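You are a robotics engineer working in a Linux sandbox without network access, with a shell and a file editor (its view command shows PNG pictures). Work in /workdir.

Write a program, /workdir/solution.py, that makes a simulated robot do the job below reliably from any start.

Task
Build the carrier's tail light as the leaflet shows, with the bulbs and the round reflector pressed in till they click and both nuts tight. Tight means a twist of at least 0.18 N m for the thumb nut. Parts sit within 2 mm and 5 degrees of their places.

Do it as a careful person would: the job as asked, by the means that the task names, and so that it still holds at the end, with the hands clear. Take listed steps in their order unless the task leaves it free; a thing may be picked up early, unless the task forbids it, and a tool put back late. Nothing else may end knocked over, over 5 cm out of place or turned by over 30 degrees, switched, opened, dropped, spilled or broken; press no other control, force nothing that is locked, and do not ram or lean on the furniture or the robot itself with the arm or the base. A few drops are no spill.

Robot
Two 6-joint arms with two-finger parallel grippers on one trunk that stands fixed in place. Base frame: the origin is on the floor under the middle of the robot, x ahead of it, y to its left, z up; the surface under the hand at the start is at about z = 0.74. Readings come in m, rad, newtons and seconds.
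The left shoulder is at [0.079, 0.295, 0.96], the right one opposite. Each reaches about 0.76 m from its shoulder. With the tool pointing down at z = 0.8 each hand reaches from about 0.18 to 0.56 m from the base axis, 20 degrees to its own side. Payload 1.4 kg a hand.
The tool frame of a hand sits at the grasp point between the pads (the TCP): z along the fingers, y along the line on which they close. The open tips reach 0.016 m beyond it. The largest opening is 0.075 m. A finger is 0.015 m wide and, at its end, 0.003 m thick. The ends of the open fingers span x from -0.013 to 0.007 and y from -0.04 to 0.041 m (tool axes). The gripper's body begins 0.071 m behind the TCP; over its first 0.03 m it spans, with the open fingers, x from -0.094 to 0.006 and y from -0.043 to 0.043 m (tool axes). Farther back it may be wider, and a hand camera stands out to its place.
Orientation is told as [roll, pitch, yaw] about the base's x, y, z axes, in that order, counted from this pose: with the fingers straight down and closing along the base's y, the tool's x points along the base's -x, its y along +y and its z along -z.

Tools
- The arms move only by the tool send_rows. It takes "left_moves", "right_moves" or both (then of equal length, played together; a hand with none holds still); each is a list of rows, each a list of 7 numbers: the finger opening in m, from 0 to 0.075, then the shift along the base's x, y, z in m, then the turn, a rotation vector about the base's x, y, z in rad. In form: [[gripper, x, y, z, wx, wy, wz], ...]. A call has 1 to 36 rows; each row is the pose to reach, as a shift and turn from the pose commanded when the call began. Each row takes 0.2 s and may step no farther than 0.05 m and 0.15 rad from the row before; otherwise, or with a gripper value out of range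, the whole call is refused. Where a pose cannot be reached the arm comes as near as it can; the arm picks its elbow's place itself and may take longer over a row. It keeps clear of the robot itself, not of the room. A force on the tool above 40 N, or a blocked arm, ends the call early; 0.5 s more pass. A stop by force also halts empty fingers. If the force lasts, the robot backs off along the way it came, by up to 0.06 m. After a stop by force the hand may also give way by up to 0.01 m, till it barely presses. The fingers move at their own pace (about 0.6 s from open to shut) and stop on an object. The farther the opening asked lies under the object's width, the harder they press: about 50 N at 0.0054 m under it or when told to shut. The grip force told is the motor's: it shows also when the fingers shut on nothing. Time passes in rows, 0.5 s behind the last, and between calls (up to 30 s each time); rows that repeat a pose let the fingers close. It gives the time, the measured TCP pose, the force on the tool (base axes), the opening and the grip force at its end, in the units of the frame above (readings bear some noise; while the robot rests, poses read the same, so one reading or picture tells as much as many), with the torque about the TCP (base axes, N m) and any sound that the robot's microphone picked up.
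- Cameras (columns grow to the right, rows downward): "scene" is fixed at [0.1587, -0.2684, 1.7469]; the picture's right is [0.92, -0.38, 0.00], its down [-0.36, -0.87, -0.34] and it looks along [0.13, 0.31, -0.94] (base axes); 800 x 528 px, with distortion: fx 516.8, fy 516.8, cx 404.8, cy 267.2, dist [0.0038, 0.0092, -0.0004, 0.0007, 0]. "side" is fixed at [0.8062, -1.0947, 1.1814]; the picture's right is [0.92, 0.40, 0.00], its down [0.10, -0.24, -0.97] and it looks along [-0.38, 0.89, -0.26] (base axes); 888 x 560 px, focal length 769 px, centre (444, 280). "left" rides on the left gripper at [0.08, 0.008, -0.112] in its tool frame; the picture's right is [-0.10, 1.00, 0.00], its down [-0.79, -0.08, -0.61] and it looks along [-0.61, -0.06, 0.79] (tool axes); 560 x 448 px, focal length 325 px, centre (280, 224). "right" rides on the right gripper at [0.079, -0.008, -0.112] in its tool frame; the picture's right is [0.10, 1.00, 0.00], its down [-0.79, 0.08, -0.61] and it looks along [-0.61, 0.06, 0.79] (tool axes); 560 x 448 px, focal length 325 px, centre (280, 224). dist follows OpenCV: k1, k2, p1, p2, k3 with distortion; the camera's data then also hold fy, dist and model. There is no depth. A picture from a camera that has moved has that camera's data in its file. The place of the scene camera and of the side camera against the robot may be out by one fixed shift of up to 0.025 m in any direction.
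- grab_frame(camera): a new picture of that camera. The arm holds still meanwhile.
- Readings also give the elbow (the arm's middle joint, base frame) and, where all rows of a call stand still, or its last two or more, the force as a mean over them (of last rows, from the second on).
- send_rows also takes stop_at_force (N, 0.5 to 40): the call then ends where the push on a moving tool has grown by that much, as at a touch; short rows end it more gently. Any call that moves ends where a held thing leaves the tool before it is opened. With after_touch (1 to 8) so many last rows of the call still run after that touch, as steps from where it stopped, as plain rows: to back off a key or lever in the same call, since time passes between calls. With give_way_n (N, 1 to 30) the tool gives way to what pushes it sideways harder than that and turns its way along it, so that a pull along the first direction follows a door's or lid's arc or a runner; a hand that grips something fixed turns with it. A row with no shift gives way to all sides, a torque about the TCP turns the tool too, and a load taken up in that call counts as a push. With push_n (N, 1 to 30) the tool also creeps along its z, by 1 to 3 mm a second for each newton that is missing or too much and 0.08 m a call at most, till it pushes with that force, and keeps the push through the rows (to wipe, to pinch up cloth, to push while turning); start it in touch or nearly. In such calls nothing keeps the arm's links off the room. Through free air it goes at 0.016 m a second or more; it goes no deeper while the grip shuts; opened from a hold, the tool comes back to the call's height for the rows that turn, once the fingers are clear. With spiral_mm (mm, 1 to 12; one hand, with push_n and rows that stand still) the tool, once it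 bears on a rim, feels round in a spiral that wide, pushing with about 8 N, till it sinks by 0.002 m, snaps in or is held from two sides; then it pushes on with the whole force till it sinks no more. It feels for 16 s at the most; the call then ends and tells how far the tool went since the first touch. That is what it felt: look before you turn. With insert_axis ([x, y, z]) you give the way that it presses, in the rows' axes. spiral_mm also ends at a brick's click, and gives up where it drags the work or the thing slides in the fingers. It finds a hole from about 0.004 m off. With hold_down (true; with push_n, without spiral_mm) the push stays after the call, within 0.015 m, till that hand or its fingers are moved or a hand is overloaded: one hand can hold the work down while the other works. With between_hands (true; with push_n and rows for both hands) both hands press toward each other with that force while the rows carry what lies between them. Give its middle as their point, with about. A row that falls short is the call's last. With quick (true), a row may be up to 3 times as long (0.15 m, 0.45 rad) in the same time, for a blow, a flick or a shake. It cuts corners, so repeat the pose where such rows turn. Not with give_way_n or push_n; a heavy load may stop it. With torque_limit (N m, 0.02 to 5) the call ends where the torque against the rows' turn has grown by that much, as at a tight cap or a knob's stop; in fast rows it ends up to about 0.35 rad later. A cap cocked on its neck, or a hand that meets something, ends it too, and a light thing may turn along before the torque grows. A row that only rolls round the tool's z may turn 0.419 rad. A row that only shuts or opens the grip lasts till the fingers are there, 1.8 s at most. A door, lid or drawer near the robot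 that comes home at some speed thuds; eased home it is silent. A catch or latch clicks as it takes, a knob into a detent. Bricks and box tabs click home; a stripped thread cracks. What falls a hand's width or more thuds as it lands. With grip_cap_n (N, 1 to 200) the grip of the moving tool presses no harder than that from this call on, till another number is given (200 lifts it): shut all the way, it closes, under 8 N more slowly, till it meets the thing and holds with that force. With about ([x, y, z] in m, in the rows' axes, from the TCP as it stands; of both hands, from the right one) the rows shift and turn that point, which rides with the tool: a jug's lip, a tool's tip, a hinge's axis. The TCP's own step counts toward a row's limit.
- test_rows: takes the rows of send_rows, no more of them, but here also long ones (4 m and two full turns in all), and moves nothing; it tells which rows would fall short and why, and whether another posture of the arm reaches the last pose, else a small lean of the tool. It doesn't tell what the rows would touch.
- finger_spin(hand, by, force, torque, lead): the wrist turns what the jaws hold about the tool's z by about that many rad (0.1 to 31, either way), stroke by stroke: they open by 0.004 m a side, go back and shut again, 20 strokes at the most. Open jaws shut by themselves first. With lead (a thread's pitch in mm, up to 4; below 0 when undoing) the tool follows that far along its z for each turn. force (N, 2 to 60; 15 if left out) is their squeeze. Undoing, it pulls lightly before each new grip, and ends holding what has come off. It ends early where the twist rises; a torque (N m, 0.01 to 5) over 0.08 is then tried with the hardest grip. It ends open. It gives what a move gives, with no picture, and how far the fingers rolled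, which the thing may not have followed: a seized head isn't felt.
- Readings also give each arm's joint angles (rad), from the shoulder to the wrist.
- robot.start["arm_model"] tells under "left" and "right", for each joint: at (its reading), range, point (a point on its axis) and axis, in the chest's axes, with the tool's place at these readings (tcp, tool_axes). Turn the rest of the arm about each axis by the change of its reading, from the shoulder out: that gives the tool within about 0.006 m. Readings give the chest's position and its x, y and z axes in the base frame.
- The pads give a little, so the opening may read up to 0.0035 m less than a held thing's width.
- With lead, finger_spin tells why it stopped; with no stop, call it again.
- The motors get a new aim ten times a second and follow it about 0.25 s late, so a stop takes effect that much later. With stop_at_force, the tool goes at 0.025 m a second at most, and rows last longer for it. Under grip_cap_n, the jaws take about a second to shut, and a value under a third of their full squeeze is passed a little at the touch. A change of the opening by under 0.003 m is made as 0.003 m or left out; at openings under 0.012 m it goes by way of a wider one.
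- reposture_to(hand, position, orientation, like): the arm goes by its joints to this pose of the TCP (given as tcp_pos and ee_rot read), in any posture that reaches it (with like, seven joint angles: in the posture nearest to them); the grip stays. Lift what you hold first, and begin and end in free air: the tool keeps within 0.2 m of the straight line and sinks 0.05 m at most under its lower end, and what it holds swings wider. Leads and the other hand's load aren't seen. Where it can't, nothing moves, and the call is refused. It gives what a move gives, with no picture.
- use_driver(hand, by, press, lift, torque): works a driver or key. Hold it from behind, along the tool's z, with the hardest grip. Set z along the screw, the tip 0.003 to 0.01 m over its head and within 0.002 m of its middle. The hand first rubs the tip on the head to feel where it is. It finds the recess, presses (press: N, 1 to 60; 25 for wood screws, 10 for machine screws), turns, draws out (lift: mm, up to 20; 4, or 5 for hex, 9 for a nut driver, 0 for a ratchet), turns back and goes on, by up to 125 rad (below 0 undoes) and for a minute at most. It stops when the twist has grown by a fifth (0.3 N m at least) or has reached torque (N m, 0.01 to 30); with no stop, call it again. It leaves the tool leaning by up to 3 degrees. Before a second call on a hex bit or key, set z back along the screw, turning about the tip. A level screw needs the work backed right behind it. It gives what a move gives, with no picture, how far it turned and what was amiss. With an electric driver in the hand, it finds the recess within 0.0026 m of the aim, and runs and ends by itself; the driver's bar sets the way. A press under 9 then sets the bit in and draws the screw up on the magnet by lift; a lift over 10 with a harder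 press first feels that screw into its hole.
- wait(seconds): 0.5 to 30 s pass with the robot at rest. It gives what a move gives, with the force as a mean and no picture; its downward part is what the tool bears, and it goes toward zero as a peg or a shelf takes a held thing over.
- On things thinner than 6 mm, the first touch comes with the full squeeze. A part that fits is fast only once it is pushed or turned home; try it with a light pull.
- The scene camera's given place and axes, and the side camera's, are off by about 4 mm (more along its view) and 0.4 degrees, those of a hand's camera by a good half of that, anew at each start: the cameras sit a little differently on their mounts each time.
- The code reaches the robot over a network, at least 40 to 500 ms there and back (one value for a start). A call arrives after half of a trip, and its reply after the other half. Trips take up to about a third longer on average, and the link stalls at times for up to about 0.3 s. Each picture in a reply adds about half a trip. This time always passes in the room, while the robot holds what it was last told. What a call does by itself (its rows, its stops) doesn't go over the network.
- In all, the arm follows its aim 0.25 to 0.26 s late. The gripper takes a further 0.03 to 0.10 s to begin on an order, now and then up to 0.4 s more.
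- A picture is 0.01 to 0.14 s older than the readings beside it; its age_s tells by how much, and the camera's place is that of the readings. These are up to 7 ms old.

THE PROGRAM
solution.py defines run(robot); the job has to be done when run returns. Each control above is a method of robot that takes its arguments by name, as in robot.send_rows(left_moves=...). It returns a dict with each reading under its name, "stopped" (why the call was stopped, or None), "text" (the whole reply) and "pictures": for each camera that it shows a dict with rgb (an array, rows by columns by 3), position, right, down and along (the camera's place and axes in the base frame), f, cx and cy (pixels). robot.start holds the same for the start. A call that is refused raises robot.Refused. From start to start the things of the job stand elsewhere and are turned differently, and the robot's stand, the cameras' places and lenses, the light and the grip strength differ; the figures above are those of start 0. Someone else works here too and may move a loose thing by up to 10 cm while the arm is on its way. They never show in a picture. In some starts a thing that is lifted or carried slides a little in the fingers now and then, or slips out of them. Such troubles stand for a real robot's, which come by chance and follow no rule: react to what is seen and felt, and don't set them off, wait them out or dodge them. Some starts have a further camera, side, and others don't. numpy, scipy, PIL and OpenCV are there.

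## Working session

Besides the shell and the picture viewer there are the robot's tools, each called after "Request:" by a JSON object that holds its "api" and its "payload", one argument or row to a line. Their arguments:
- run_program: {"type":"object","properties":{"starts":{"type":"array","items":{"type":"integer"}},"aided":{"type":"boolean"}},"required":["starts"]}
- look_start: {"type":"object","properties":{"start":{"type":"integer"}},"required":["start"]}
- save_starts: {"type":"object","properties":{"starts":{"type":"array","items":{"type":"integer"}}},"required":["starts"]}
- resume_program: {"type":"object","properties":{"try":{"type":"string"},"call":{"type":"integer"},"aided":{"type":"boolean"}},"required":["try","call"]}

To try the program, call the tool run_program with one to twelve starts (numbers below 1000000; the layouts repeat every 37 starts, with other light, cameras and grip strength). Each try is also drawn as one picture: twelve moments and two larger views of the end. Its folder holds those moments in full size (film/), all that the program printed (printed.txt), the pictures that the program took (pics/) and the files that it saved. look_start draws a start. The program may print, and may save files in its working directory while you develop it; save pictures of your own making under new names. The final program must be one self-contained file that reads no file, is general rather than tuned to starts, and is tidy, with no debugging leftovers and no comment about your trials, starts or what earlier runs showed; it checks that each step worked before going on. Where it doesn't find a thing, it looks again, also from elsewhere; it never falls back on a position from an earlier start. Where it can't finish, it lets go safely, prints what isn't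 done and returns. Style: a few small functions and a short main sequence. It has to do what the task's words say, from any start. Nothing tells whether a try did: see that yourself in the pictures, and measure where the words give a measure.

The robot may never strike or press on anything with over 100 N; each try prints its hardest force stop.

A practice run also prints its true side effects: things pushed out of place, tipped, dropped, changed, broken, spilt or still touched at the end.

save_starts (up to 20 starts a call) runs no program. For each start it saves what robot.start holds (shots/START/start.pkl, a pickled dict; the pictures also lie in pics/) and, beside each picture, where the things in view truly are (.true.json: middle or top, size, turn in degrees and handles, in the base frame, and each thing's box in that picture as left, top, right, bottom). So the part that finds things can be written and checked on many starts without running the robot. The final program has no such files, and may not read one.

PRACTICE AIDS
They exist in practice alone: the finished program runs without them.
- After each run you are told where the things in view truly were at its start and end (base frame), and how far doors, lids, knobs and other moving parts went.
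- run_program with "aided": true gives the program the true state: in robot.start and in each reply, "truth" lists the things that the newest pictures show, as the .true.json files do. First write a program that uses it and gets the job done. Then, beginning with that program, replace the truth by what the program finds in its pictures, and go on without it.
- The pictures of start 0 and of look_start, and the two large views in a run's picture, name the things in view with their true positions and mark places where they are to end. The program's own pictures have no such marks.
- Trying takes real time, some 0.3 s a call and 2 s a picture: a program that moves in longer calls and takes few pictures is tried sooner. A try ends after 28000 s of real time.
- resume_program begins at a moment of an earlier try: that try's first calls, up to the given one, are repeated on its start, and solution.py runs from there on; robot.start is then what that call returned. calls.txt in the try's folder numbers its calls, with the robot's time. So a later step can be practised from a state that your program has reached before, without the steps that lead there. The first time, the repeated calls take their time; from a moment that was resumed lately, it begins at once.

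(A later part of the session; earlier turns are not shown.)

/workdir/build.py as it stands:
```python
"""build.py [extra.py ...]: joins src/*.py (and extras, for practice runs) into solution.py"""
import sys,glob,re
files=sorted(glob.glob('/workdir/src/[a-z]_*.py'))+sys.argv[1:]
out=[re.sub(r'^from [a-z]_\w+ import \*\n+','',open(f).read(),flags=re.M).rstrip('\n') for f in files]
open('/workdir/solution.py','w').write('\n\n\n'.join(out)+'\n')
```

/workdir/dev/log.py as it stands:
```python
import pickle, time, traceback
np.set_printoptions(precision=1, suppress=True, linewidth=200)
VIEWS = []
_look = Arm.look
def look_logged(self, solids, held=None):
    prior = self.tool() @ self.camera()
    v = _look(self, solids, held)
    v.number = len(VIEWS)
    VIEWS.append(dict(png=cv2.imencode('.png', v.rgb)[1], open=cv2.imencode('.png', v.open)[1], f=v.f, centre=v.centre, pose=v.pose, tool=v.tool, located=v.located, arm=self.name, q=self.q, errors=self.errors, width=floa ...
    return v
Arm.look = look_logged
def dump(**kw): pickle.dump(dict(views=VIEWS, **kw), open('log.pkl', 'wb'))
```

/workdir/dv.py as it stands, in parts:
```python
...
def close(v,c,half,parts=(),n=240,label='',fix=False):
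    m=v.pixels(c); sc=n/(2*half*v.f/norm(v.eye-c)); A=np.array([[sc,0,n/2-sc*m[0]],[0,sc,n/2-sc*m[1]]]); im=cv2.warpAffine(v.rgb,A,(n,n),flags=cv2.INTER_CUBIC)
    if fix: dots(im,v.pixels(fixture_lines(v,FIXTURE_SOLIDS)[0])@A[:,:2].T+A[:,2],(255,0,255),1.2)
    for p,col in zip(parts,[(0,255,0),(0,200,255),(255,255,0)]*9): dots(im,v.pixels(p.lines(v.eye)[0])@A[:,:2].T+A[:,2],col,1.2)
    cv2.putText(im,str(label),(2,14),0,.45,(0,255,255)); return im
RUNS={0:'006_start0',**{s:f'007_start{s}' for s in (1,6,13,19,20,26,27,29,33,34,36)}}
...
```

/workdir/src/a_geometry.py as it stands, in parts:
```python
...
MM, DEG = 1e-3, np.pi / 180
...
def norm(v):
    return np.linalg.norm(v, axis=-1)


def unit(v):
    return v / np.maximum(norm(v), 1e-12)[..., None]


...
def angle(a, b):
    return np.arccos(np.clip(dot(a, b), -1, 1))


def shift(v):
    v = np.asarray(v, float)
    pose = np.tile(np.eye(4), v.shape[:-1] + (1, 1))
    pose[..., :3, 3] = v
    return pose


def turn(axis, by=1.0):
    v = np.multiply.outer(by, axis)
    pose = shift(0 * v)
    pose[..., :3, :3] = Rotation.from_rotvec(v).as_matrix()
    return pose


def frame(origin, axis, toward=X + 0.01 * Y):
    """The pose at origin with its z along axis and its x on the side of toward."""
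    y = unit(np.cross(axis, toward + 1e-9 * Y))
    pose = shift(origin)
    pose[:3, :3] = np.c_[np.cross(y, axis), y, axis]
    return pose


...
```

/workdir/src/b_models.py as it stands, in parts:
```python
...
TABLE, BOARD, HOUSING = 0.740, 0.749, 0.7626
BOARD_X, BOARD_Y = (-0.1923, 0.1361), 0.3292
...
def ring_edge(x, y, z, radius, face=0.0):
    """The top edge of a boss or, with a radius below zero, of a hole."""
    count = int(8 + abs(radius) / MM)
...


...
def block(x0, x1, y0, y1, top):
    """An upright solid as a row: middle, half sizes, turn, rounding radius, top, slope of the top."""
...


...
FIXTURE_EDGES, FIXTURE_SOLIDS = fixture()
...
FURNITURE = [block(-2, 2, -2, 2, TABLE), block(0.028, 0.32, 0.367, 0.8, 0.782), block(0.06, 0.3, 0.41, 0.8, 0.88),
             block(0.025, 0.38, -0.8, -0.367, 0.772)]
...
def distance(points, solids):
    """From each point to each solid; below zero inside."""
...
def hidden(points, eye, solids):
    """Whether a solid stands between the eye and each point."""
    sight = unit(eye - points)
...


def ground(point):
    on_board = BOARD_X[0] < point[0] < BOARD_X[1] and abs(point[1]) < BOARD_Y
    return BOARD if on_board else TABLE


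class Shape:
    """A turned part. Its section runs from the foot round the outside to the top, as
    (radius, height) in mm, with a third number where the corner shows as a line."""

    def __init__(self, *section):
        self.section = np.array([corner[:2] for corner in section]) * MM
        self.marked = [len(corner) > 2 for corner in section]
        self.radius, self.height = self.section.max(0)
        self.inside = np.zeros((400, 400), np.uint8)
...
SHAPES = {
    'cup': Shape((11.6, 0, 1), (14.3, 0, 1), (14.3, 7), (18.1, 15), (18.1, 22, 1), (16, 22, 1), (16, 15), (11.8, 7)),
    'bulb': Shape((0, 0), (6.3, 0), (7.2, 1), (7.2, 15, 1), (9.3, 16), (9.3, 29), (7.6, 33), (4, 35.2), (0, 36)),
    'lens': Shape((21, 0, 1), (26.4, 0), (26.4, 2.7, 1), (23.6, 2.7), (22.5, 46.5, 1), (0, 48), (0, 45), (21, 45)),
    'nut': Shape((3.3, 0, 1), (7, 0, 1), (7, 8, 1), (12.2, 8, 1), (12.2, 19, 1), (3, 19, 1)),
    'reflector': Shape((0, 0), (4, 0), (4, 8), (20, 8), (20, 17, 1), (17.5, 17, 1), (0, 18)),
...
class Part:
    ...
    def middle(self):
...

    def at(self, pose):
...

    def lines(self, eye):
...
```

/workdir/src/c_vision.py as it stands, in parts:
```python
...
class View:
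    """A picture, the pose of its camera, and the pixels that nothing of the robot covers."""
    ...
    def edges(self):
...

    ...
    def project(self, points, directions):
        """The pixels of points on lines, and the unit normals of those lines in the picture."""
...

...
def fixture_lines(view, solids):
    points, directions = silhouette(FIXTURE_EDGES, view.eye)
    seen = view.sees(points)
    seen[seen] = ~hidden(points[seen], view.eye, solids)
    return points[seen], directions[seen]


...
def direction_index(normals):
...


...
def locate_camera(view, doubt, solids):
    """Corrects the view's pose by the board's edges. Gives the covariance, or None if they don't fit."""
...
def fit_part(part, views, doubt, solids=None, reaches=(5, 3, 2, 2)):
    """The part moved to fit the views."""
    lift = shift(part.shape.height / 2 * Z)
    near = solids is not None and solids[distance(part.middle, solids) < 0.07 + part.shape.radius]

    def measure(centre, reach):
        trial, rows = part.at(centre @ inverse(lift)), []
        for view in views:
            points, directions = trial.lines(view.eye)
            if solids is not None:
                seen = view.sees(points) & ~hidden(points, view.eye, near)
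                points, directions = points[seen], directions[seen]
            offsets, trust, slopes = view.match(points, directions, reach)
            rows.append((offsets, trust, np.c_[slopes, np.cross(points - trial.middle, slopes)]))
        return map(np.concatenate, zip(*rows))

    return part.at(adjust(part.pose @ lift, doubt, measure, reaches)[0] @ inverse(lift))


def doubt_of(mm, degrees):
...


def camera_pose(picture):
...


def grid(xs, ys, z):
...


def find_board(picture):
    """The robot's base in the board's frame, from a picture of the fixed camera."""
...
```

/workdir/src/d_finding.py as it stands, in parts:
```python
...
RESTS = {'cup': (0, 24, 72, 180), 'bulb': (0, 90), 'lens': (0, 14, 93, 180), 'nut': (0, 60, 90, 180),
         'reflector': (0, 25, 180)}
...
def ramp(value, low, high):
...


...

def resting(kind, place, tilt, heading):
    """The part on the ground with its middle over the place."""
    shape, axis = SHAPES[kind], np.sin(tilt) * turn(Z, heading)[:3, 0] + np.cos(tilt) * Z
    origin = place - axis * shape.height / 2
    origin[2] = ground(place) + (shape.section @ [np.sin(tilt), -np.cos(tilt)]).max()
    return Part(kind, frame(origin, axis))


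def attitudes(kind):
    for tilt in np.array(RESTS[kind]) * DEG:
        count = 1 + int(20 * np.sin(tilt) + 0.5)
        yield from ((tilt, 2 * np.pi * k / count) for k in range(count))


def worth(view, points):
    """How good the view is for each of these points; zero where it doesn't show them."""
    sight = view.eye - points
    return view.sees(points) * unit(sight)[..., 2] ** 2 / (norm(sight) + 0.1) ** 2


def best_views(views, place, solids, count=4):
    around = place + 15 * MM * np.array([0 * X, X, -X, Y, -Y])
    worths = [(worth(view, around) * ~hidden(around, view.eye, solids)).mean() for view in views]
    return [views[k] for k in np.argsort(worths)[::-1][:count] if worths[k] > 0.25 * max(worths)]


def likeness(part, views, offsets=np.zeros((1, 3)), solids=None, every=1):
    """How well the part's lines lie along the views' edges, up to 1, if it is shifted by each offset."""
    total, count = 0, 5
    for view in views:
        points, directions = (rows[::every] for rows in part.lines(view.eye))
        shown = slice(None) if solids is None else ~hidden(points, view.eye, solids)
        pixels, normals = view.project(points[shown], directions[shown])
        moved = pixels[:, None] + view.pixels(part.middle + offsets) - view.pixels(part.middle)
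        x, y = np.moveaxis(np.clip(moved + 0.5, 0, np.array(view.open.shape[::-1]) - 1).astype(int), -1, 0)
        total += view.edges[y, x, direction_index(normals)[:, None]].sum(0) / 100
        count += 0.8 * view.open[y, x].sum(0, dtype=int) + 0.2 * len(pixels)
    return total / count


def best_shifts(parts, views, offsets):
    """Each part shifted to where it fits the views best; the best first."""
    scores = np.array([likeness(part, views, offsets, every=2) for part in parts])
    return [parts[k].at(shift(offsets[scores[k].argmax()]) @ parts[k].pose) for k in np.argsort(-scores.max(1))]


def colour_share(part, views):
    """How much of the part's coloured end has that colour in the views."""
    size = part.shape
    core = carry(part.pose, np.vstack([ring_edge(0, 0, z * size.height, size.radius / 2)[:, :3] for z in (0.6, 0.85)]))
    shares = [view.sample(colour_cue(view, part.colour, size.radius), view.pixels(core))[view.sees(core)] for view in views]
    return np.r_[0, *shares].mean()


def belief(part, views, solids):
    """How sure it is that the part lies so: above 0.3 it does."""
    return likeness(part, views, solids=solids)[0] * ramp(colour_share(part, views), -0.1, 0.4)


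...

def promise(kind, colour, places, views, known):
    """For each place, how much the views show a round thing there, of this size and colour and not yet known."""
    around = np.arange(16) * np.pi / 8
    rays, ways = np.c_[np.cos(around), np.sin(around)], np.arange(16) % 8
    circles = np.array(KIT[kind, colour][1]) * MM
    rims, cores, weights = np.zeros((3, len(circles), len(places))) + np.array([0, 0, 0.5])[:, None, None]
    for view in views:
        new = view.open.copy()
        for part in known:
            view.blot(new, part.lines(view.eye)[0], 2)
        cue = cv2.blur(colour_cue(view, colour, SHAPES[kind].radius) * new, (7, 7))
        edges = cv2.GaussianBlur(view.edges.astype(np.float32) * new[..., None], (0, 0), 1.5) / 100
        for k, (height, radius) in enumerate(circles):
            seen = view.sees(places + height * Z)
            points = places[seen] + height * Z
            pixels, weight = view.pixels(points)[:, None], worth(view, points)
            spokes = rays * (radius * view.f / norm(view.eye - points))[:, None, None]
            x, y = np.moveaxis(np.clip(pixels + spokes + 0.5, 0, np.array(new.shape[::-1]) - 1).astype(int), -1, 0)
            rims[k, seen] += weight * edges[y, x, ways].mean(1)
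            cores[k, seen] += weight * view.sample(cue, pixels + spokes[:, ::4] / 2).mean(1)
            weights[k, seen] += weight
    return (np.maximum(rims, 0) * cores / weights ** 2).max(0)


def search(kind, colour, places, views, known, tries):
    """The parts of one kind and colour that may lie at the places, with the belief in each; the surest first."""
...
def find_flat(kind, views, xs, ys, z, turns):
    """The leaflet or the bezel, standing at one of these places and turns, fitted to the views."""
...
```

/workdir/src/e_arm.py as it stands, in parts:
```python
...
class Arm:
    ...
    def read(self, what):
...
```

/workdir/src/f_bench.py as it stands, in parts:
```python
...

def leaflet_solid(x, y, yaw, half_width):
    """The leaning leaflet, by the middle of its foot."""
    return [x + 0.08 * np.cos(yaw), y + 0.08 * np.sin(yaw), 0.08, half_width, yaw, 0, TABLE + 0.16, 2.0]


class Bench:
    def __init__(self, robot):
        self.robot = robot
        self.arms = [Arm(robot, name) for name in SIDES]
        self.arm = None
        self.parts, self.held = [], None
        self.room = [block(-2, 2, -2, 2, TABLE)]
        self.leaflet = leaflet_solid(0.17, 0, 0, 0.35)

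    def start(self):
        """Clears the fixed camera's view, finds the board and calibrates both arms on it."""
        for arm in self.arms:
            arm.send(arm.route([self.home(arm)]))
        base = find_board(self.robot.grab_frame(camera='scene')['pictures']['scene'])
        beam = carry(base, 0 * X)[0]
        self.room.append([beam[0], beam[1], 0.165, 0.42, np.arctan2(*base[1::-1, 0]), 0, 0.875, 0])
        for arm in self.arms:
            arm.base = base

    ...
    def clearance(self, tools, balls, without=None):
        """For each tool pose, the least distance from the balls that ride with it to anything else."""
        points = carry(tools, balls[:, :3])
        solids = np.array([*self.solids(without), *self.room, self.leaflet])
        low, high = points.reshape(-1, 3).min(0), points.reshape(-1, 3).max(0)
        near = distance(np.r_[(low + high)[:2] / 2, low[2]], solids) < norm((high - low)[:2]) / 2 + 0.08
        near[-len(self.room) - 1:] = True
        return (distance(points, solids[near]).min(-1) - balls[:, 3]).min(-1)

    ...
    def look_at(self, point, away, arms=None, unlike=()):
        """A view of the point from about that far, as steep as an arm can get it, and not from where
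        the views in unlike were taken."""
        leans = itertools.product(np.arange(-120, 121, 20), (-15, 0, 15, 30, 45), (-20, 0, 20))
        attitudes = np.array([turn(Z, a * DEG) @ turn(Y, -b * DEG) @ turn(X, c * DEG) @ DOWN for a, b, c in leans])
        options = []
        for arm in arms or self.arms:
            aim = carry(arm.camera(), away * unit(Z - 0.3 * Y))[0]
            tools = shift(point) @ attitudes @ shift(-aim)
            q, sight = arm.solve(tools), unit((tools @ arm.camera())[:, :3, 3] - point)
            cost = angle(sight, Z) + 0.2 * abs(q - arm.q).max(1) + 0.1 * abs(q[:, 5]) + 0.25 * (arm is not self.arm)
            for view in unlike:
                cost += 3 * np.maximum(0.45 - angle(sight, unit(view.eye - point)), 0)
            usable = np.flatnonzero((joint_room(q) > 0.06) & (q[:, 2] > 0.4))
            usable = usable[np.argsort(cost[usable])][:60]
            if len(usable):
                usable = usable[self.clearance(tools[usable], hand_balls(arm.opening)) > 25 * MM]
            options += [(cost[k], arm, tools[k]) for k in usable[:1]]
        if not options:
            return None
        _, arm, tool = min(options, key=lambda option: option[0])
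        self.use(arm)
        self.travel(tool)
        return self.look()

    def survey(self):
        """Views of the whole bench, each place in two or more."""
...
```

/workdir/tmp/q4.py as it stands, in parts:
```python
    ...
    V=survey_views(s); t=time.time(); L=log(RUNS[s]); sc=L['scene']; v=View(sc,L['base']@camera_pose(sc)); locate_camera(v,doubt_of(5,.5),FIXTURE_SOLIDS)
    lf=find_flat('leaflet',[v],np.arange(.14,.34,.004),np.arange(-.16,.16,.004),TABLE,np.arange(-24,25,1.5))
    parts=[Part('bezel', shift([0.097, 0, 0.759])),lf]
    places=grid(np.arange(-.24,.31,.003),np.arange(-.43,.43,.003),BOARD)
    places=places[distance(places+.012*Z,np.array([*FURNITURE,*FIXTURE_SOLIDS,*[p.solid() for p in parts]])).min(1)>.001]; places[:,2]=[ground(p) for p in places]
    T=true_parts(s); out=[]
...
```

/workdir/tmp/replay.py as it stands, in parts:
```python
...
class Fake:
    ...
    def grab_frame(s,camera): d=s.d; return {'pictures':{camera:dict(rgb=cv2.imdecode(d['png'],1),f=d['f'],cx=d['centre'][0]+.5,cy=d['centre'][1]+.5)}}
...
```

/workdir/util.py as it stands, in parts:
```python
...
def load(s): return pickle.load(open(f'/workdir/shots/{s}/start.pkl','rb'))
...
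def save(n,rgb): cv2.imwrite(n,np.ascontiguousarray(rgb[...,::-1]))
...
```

```bash
cd /workdir && ./py - <<'E'
s=open('src/d_finding.py').read()
old=s[s.index("def resting("):s.index("def worth(")]
new='''def resting(kind, place, tilt, heading):
    """The part with its middle over the place and its lowest point as high as the place."""
    shape, axis = SHAPES[kind], np.sin(tilt) * turn(Z, heading)[:3, 0] + np.cos(tilt) * Z
    origin = place - axis * shape.height / 2
    origin[2] = place[2] + (shape.section @ [np.sin(tilt), -np.cos(tilt)]).max()
    return Part(kind, frame(origin, axis))


def rests(kind, place):
    """The ways in which a part may lie at the place, on each of the levels there."""
    levels = set(ground(place + ring_edge(0, 0, 0, 12 * MM)[:, :3]))
    for level, tilt in itertools.product(levels, np.array(RESTS[kind]) * DEG):
        count = 1 + int(20 * np.sin(tilt) + 0.5)
        yield from (resting(kind, np.r_[place[:2], level], tilt, 2 * np.pi * k / count) for k in range(count))


def rest_doubt(part):
    """How far a part that was guessed so may be off: hardly in tilt if it stands square."""
    tilt = 1 if abs(part.axis[2]) > 0.995 else 5
    return doubt_of(np.array([3, 3, 0.5 + 0.4 * tilt]), np.array([tilt, tilt, 10]))


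'''
s=s.replace(old,new)
old=s[s.index("def likeness("):s.index("def colour_share(")]
new='''def likeness(part, views, offsets=np.zeros((1, 3)), solids=None, every=1):
    """How well the part's lines lie along the views' edges if it is shifted by each offset: the mean
    (up to 1), and the sum of what each point has over chance."""
    total, count = 0, 3
    for view in views:
        points, directions = (rows[::every] for rows in part.lines(view.eye))
        shown = slice(None) if solids is None else ~hidden(points, view.eye, solids)
        pixels, normals = view.project(points[shown], directions[shown])
        moved = pixels[:, None] + view.pixels(part.middle + offsets) - view.pixels(part.middle)
        x, y = np.moveaxis(np.clip(moved + 0.5, 0, np.array(view.open.shape[::-1]) - 1).astype(int), -1, 0)
        total += view.edges[y, x, direction_index(normals)[:, None]].sum(0) / 100
        count += 0.8 * view.open[y, x].sum(0, dtype=int) + 0.2 * len(pixels)
    return total / count, total - 0.25 * count


def best_shifts(parts, views, offsets):
    """Each part shifted to where it fits the views best; the best first."""
    scores = np.array([likeness(part, views, offsets, every=2)[1] for part in parts])
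    return [parts[k].at(shift(offsets[scores[k].argmax()]) @ parts[k].pose) for k in np.argsort(-scores.max(1))]


'''
s=s.replace(old,new)
old=s[s.index("def belief("):s.index("def promise(")]
new='''def belief(part, views, solids=None):
    """How sure it is that the part lies so, up to 1, and the weight of that evidence."""
    return np.ravel(likeness(part, views, solids=solids)) * ramp(colour_share(part, views), -0.1, 0.4)


def identify(kind, colour, place, views, solids, span=12 * MM):
    """The belief in, and the pose of, the part of this kind that fits best near the place."""
    views, steps = best_views(views, place, solids), np.arange(-span, span + MM, 2 * MM)
    if not views:
        return 0, None
    solids = solids[distance(place, solids) < 0.09]
    guesses = best_shifts([replace(part, colour=colour) for part in rests(kind, place)], views, grid(steps, steps, 0))
    parts = [fit_part(guess, views, rest_doubt(guess), solids, (4, 3, 2, 2)) for guess in guesses[:6]]
    best = max(parts, key=lambda part: belief(part, views, solids)[1])
    return belief(best, views, solids)[0], best


'''
s=s.replace(old,new)
open('src/d_finding.py','w').write(s)
s=open('src/b_models.py').read()
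old=s[s.index("def ground("):s.index("class Shape")]
new='''def ground(points):
    on_board = (BOARD_X[0] < points[..., 0]) & (points[..., 0] < BOARD_X[1]) & (abs(points[..., 1]) < BOARD_Y)
    return np.where(on_board, BOARD, TABLE)


'''
s=s.replace(old,new).replace("(14.3, 7), (18.1, 15), (18.1, 22, 1)","(14.3, 7, 1), (18.1, 15, 1), (18.1, 22, 1)")
open('src/b_models.py','w').write(s)
s=open('src/c_vision.py').read()
s=s.replace("rows.append((offsets, trust, np.c_[slopes, np.cross(points - trial.middle, slopes)]))","trust *= min(1, 20 / (len(points) + 1))\n            rows.append((offsets, trust, np.c_[slopes, np.cross(points - trial.middle, slopes)]))")
s=s.replace("    near = solids is not None and solids[distance(part.middle, solids) < 0.07 + part.shape.radius]\n","").replace("view.eye, near)","view.eye, solids)")
open('src/c_vision.py','w').write(s)
E
sed -i 's/places\[:,2\]=\[ground(p) for p in places\]/places[:,2]=ground(places)/; s/0.004),TABLE,/0.004),.746,/; s/,.004),TABLE,/,.004),.746,/' tmp/q4.py
cat >> tmp/q4.py <<'E'
    ims=[]
    for t in T:
        if t['kind'] in('bulb','cup'):
            p=min([p for p in parts if p.kind==t['kind']],key=lambda p:norm(p.middle-t['at']))
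            if norm(p.middle-t['at'])>.004 or abs(angle(p.axis,Z)/DEG-t['tilt'])>12:
                ims+=[close(v,t['at'],.035,[p],n=160,label=s) for v in (best_views(V,t['at'],FIXTURE_SOLIDS)*3)[:3]]
    pickle.dump(ims,open(f'tmp/ims{s}.pkl','wb'))
E
cat > tmp/q4.sh <<'E'
./py tmp/q4.py 0 1 6 13 19 20 > tmp/o1 2>&1 & ./py tmp/q4.py 26 27 29 33 34 36 > tmp/o2 2>&1; wait; cat tmp/o1 tmp/o2 | sed 's/len:.*\(len:.*\)ref/\1 ref/'
./py -c "
from dv import *
save('tmp/a.png',sheet(sum([pickle.load(open(f'tmp/ims{s}.pkl','rb')) for s in RUNS],[]),9))"
E
bash tmp/q4.sh
```

```text
0 10.0 len: 65|39(82,1)  ref: 85[12] nut: 72[0] 70[0] bul: 64 57 53 52(183,4) 45|42(238,-0) cup: 71 66 61 42 35(11,-69)|31(507,180)
1 8.9 len: 67|41(94,14)  ref: 71[0] nut: 76[0] 68[0] bul: 65 53 50 47 47(4,-0)|45(215,8) cup: 75 65(4,18) 61 51 31(3,-51)|28(479,180)
6 8.3 len: 69|34(92,12)  ref: 77[22] nut: 75[0] 70[0] bul: 64 55 53 52 51|40(37,-89) cup: 70(3,16) 69 68(3,13) 63 47|31(360,0)
13 8.9 len: 62|32(92,16)  ref: 86[13] nut: 80[0] 39[59] bul: 55 53(2,20) 53 48 47|44(80,2) cup: 70 67 63(3,14) 43 33(317,180)|30(406,180)
19 7.7 len: 71|35(128,14)  ref: 87[22] nut: 76[0] 42[88] bul: 80 56(3,15) 55 49 42(393,-90)|40 cup: 70 69 42 33(514,180) 30(376,36)|28(455,180)
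20 9.0 len: 68|44(181,1)  ref: 82[11] nut: 73[0] 70[0] bul: 55 53 49 43(260,3) 43|43(403,-90) cup: 75(4,16) 71 68 65(3,16) 63(7,18)|32(470,180)
26 9.3 len: 68|43(119,0)  ref: 86[19] nut: 72[0] 71[0] bul: 62 60(503,0) 60(3,16) 52 50|44 cup: 70 64(3,14) 62 53 35(476,65)|28(376,180)
27 9.2 len: 69|21(310,17)  ref: 77[0] nut: 73[0] 64[0] bul: 60 56 51 50 44|42(314,1) cup: 66 66 65(2,14) 43 43|30(481,180)
29 7.7 len: 64|35(106,13)  ref: 81[24] nut: 76[0] 71[0] bul: 58 57 53 53(2,15) 51|35(55,-90) cup: 70(5,15) 64 58 57 34(5,-51)|30(471,180)
33 8.9 len: 67|21(45,1)  ref: 76[24] nut: 76[0] 68[179] bul: 66 63 55 52 52|41(274,-2) cup: 73 70(2,14) 70(4,15) 61 43|33(79,75)
34 8.2 len: 70|36(131,16)  ref: 82[4] nut: 73[0] 72[0] bul: 58 55 54 52 50|44(120,3) cup: 68 63(4,16) 60 48 29(253,180)|28(67,75)
36 9.0 len: 73|35(258,93)  ref: 80[24] nut: 73[0] 43[90] bul: 60 56 55 51 45|43(214,-1) cup: 77 66 64(2,12) 55 44|32(471,180)
```

View /workdir/tmp/a.png

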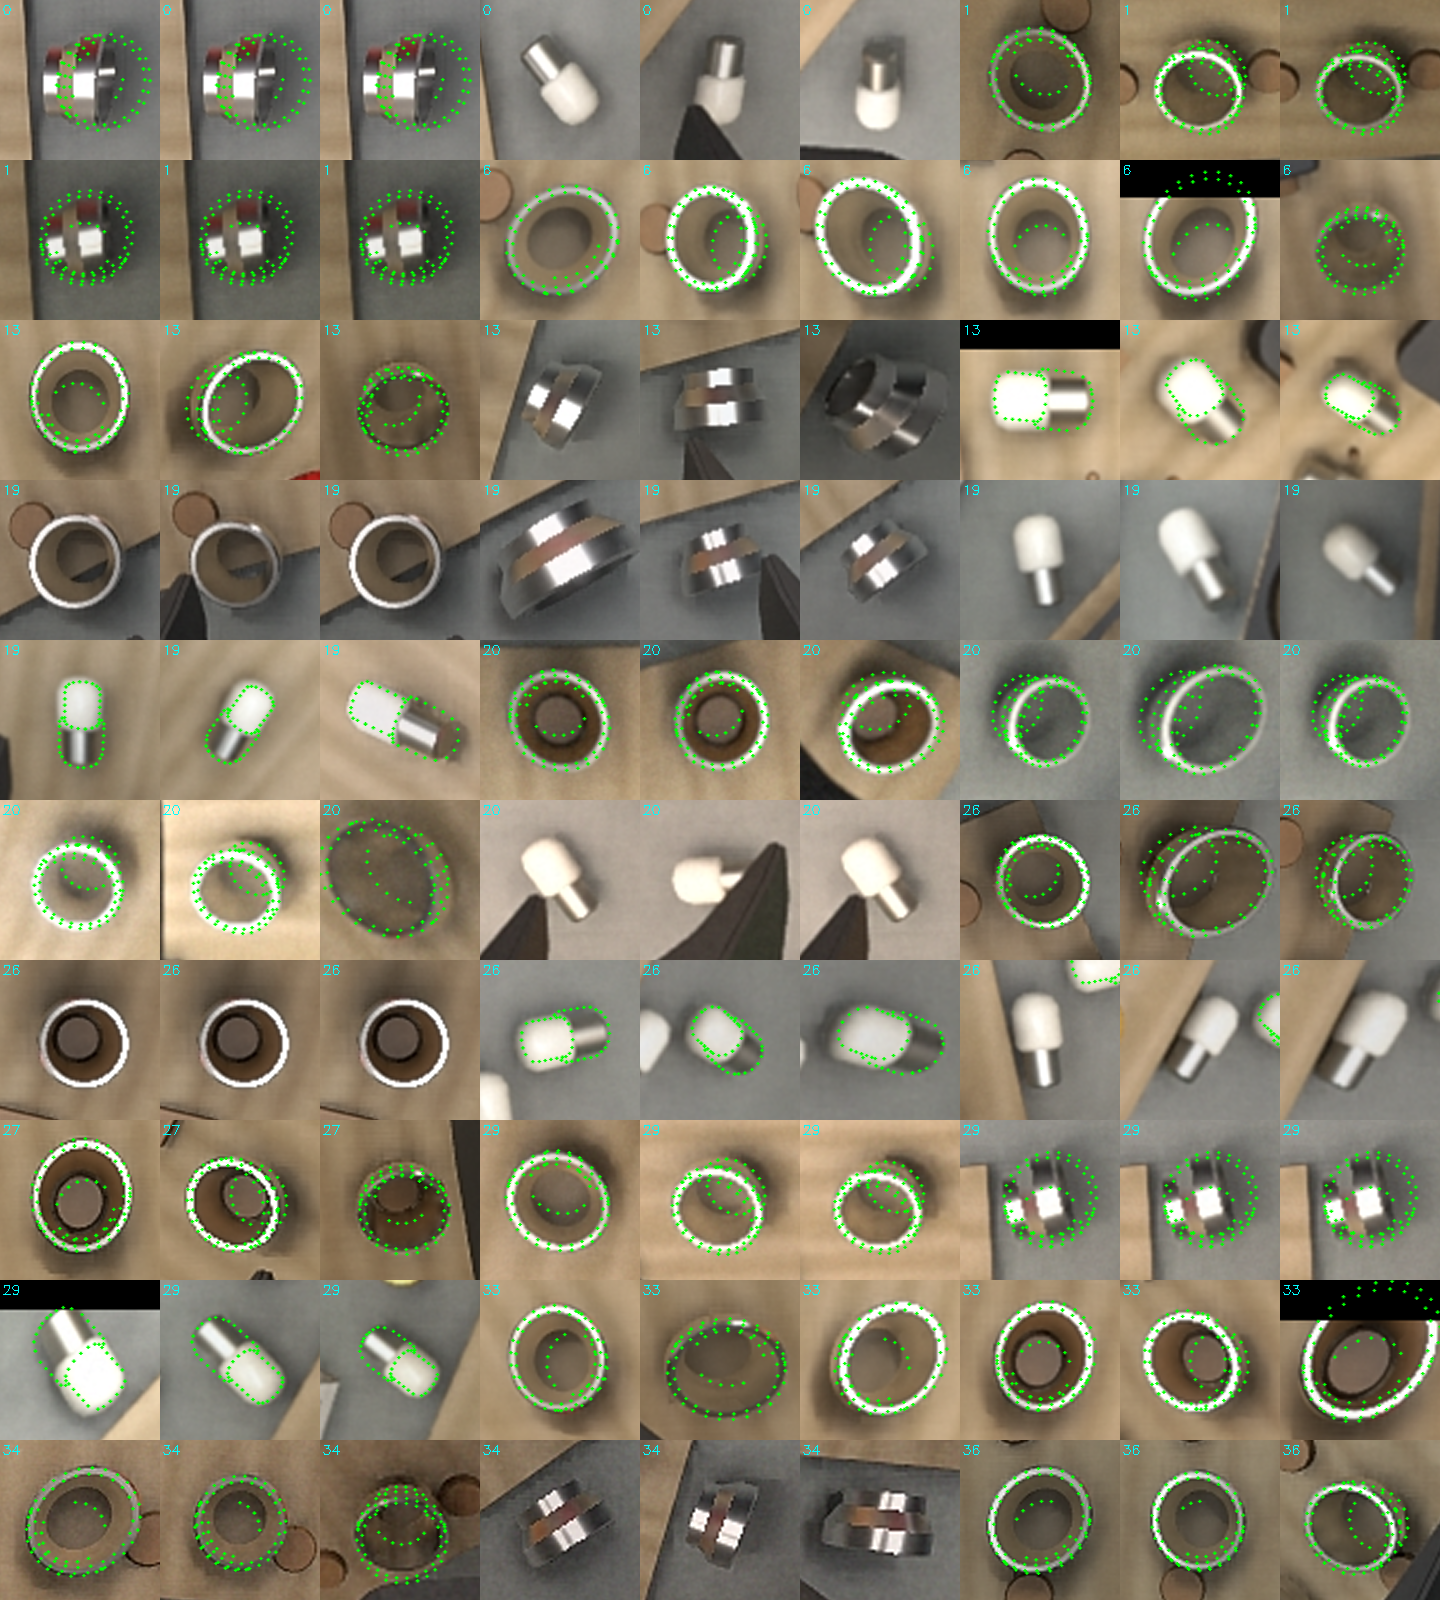

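```bash
cd /workdir && ./py - <<'E'
s=open('src/f_bench.py').read()
old=s[s.index("def leaflet_solid"):s.index("class Bench")]
s=s.replace(old,"")
s=s.replace("""        self.room = [block(-2, 2, -2, 2, TABLE)]
        self.leaflet = leaflet_solid(0.17, 0, 0, 0.35)
""","""        self.room = list(FURNITURE)
""")
old=s[s.index("        base = find_board("):s.index("        beam = carry")]
new='''        scene = self.robot.grab_frame(camera='scene')['pictures']['scene']
        base = find_board(scene)
        view = View(scene, base @ camera_pose(scene))
        locate_camera(view, doubt_of(5, 0.5), FIXTURE_SOLIDS)
        self.parts = [find_flat('leaflet', [view], np.arange(0.12, 0.34, 0.004), np.arange(-0.16, 0.16, 0.004), 0.746,
                                np.arange(-24, 25, 1.5)), Part('bezel', shift([0.097, 0, 0.759]))]
'''
s=s.replace(old,new)
s=s.replace("*self.room, self.leaflet])","*self.room])").replace("        near[-len(self.room) - 1:] = True\n","")
s=s.replace("away * unit(Z - 0.3 * Y)","away * Z - 0.75 * (away - 0.2) * Y")
open('src/f_bench.py','w').write(s)
E
cat > dev/close.py <<'E'
def run(robot):
    b = Bench(robot); pairs = []
    try:
        b.start()
        V = b.survey()
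        T = b.robot.grab_frame(camera='scene')
        places = grid(np.arange(-.24,.31,.003),np.arange(-.43,.43,.003),BOARD)
        places = places[distance(places+.012*Z,np.array([*FURNITURE,*b.solids()])).min(1)>.001]; places[:,2]=ground(places)
        for (kind, colour), (n, _) in KIT.items():
            if kind in ('lens', 'nut', 'reflector'): b.parts += [p for _, p in search(kind, colour, places, V, b.parts, 2*n+2)[:n]]
        tr = {(t['name'], tuple(t['centre'])): t for t in T['truth'] + robot.start['truth']}.values()
        o = np.array([t['centre'] for t in tr if t['name'] == 'lens bezel'][0]) * [1,1,0] - [.097,0,0]
        for t in tr:
            k = t['name'].split()[-1]
            if k in ('cup', 'bulb') and all(norm(np.array(t['centre']) - o - p.middle) > .005 for p in b.parts): b.parts.append(Part(k, shift(np.array(t['centre']) - o - SHAPES[k].height / 2 * Z)))
        for p in sorted(b.parts[2:], key=lambda p: -p.middle[1]):
            if p.kind == 'lens' and p.colour == 'red' and abs(p.middle[1]) < .3: continue
            v1 = b.look_at(p.middle, .2); v2 = v1 and b.look_at(p.middle, .2, [b.arm], [v1])
            pairs.append((p.kind, p.colour, p.middle, [v.number for v in (v1, v2) if v]))
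        print(sum(v['located'] for v in VIEWS), len(VIEWS), [len(p[3]) for p in pairs if len(p[3]) < 2], robot.wait(seconds=.5)['clock'])
    finally:
        dump(base=b.arms[0].base, pairs=pairs, parts=[(p.kind, p.pose, p.colour) for p in b.parts], scene=T['pictures']['scene'])
E
./py build.py dev/log.py dev/close.py
```

```text
(no output)
```

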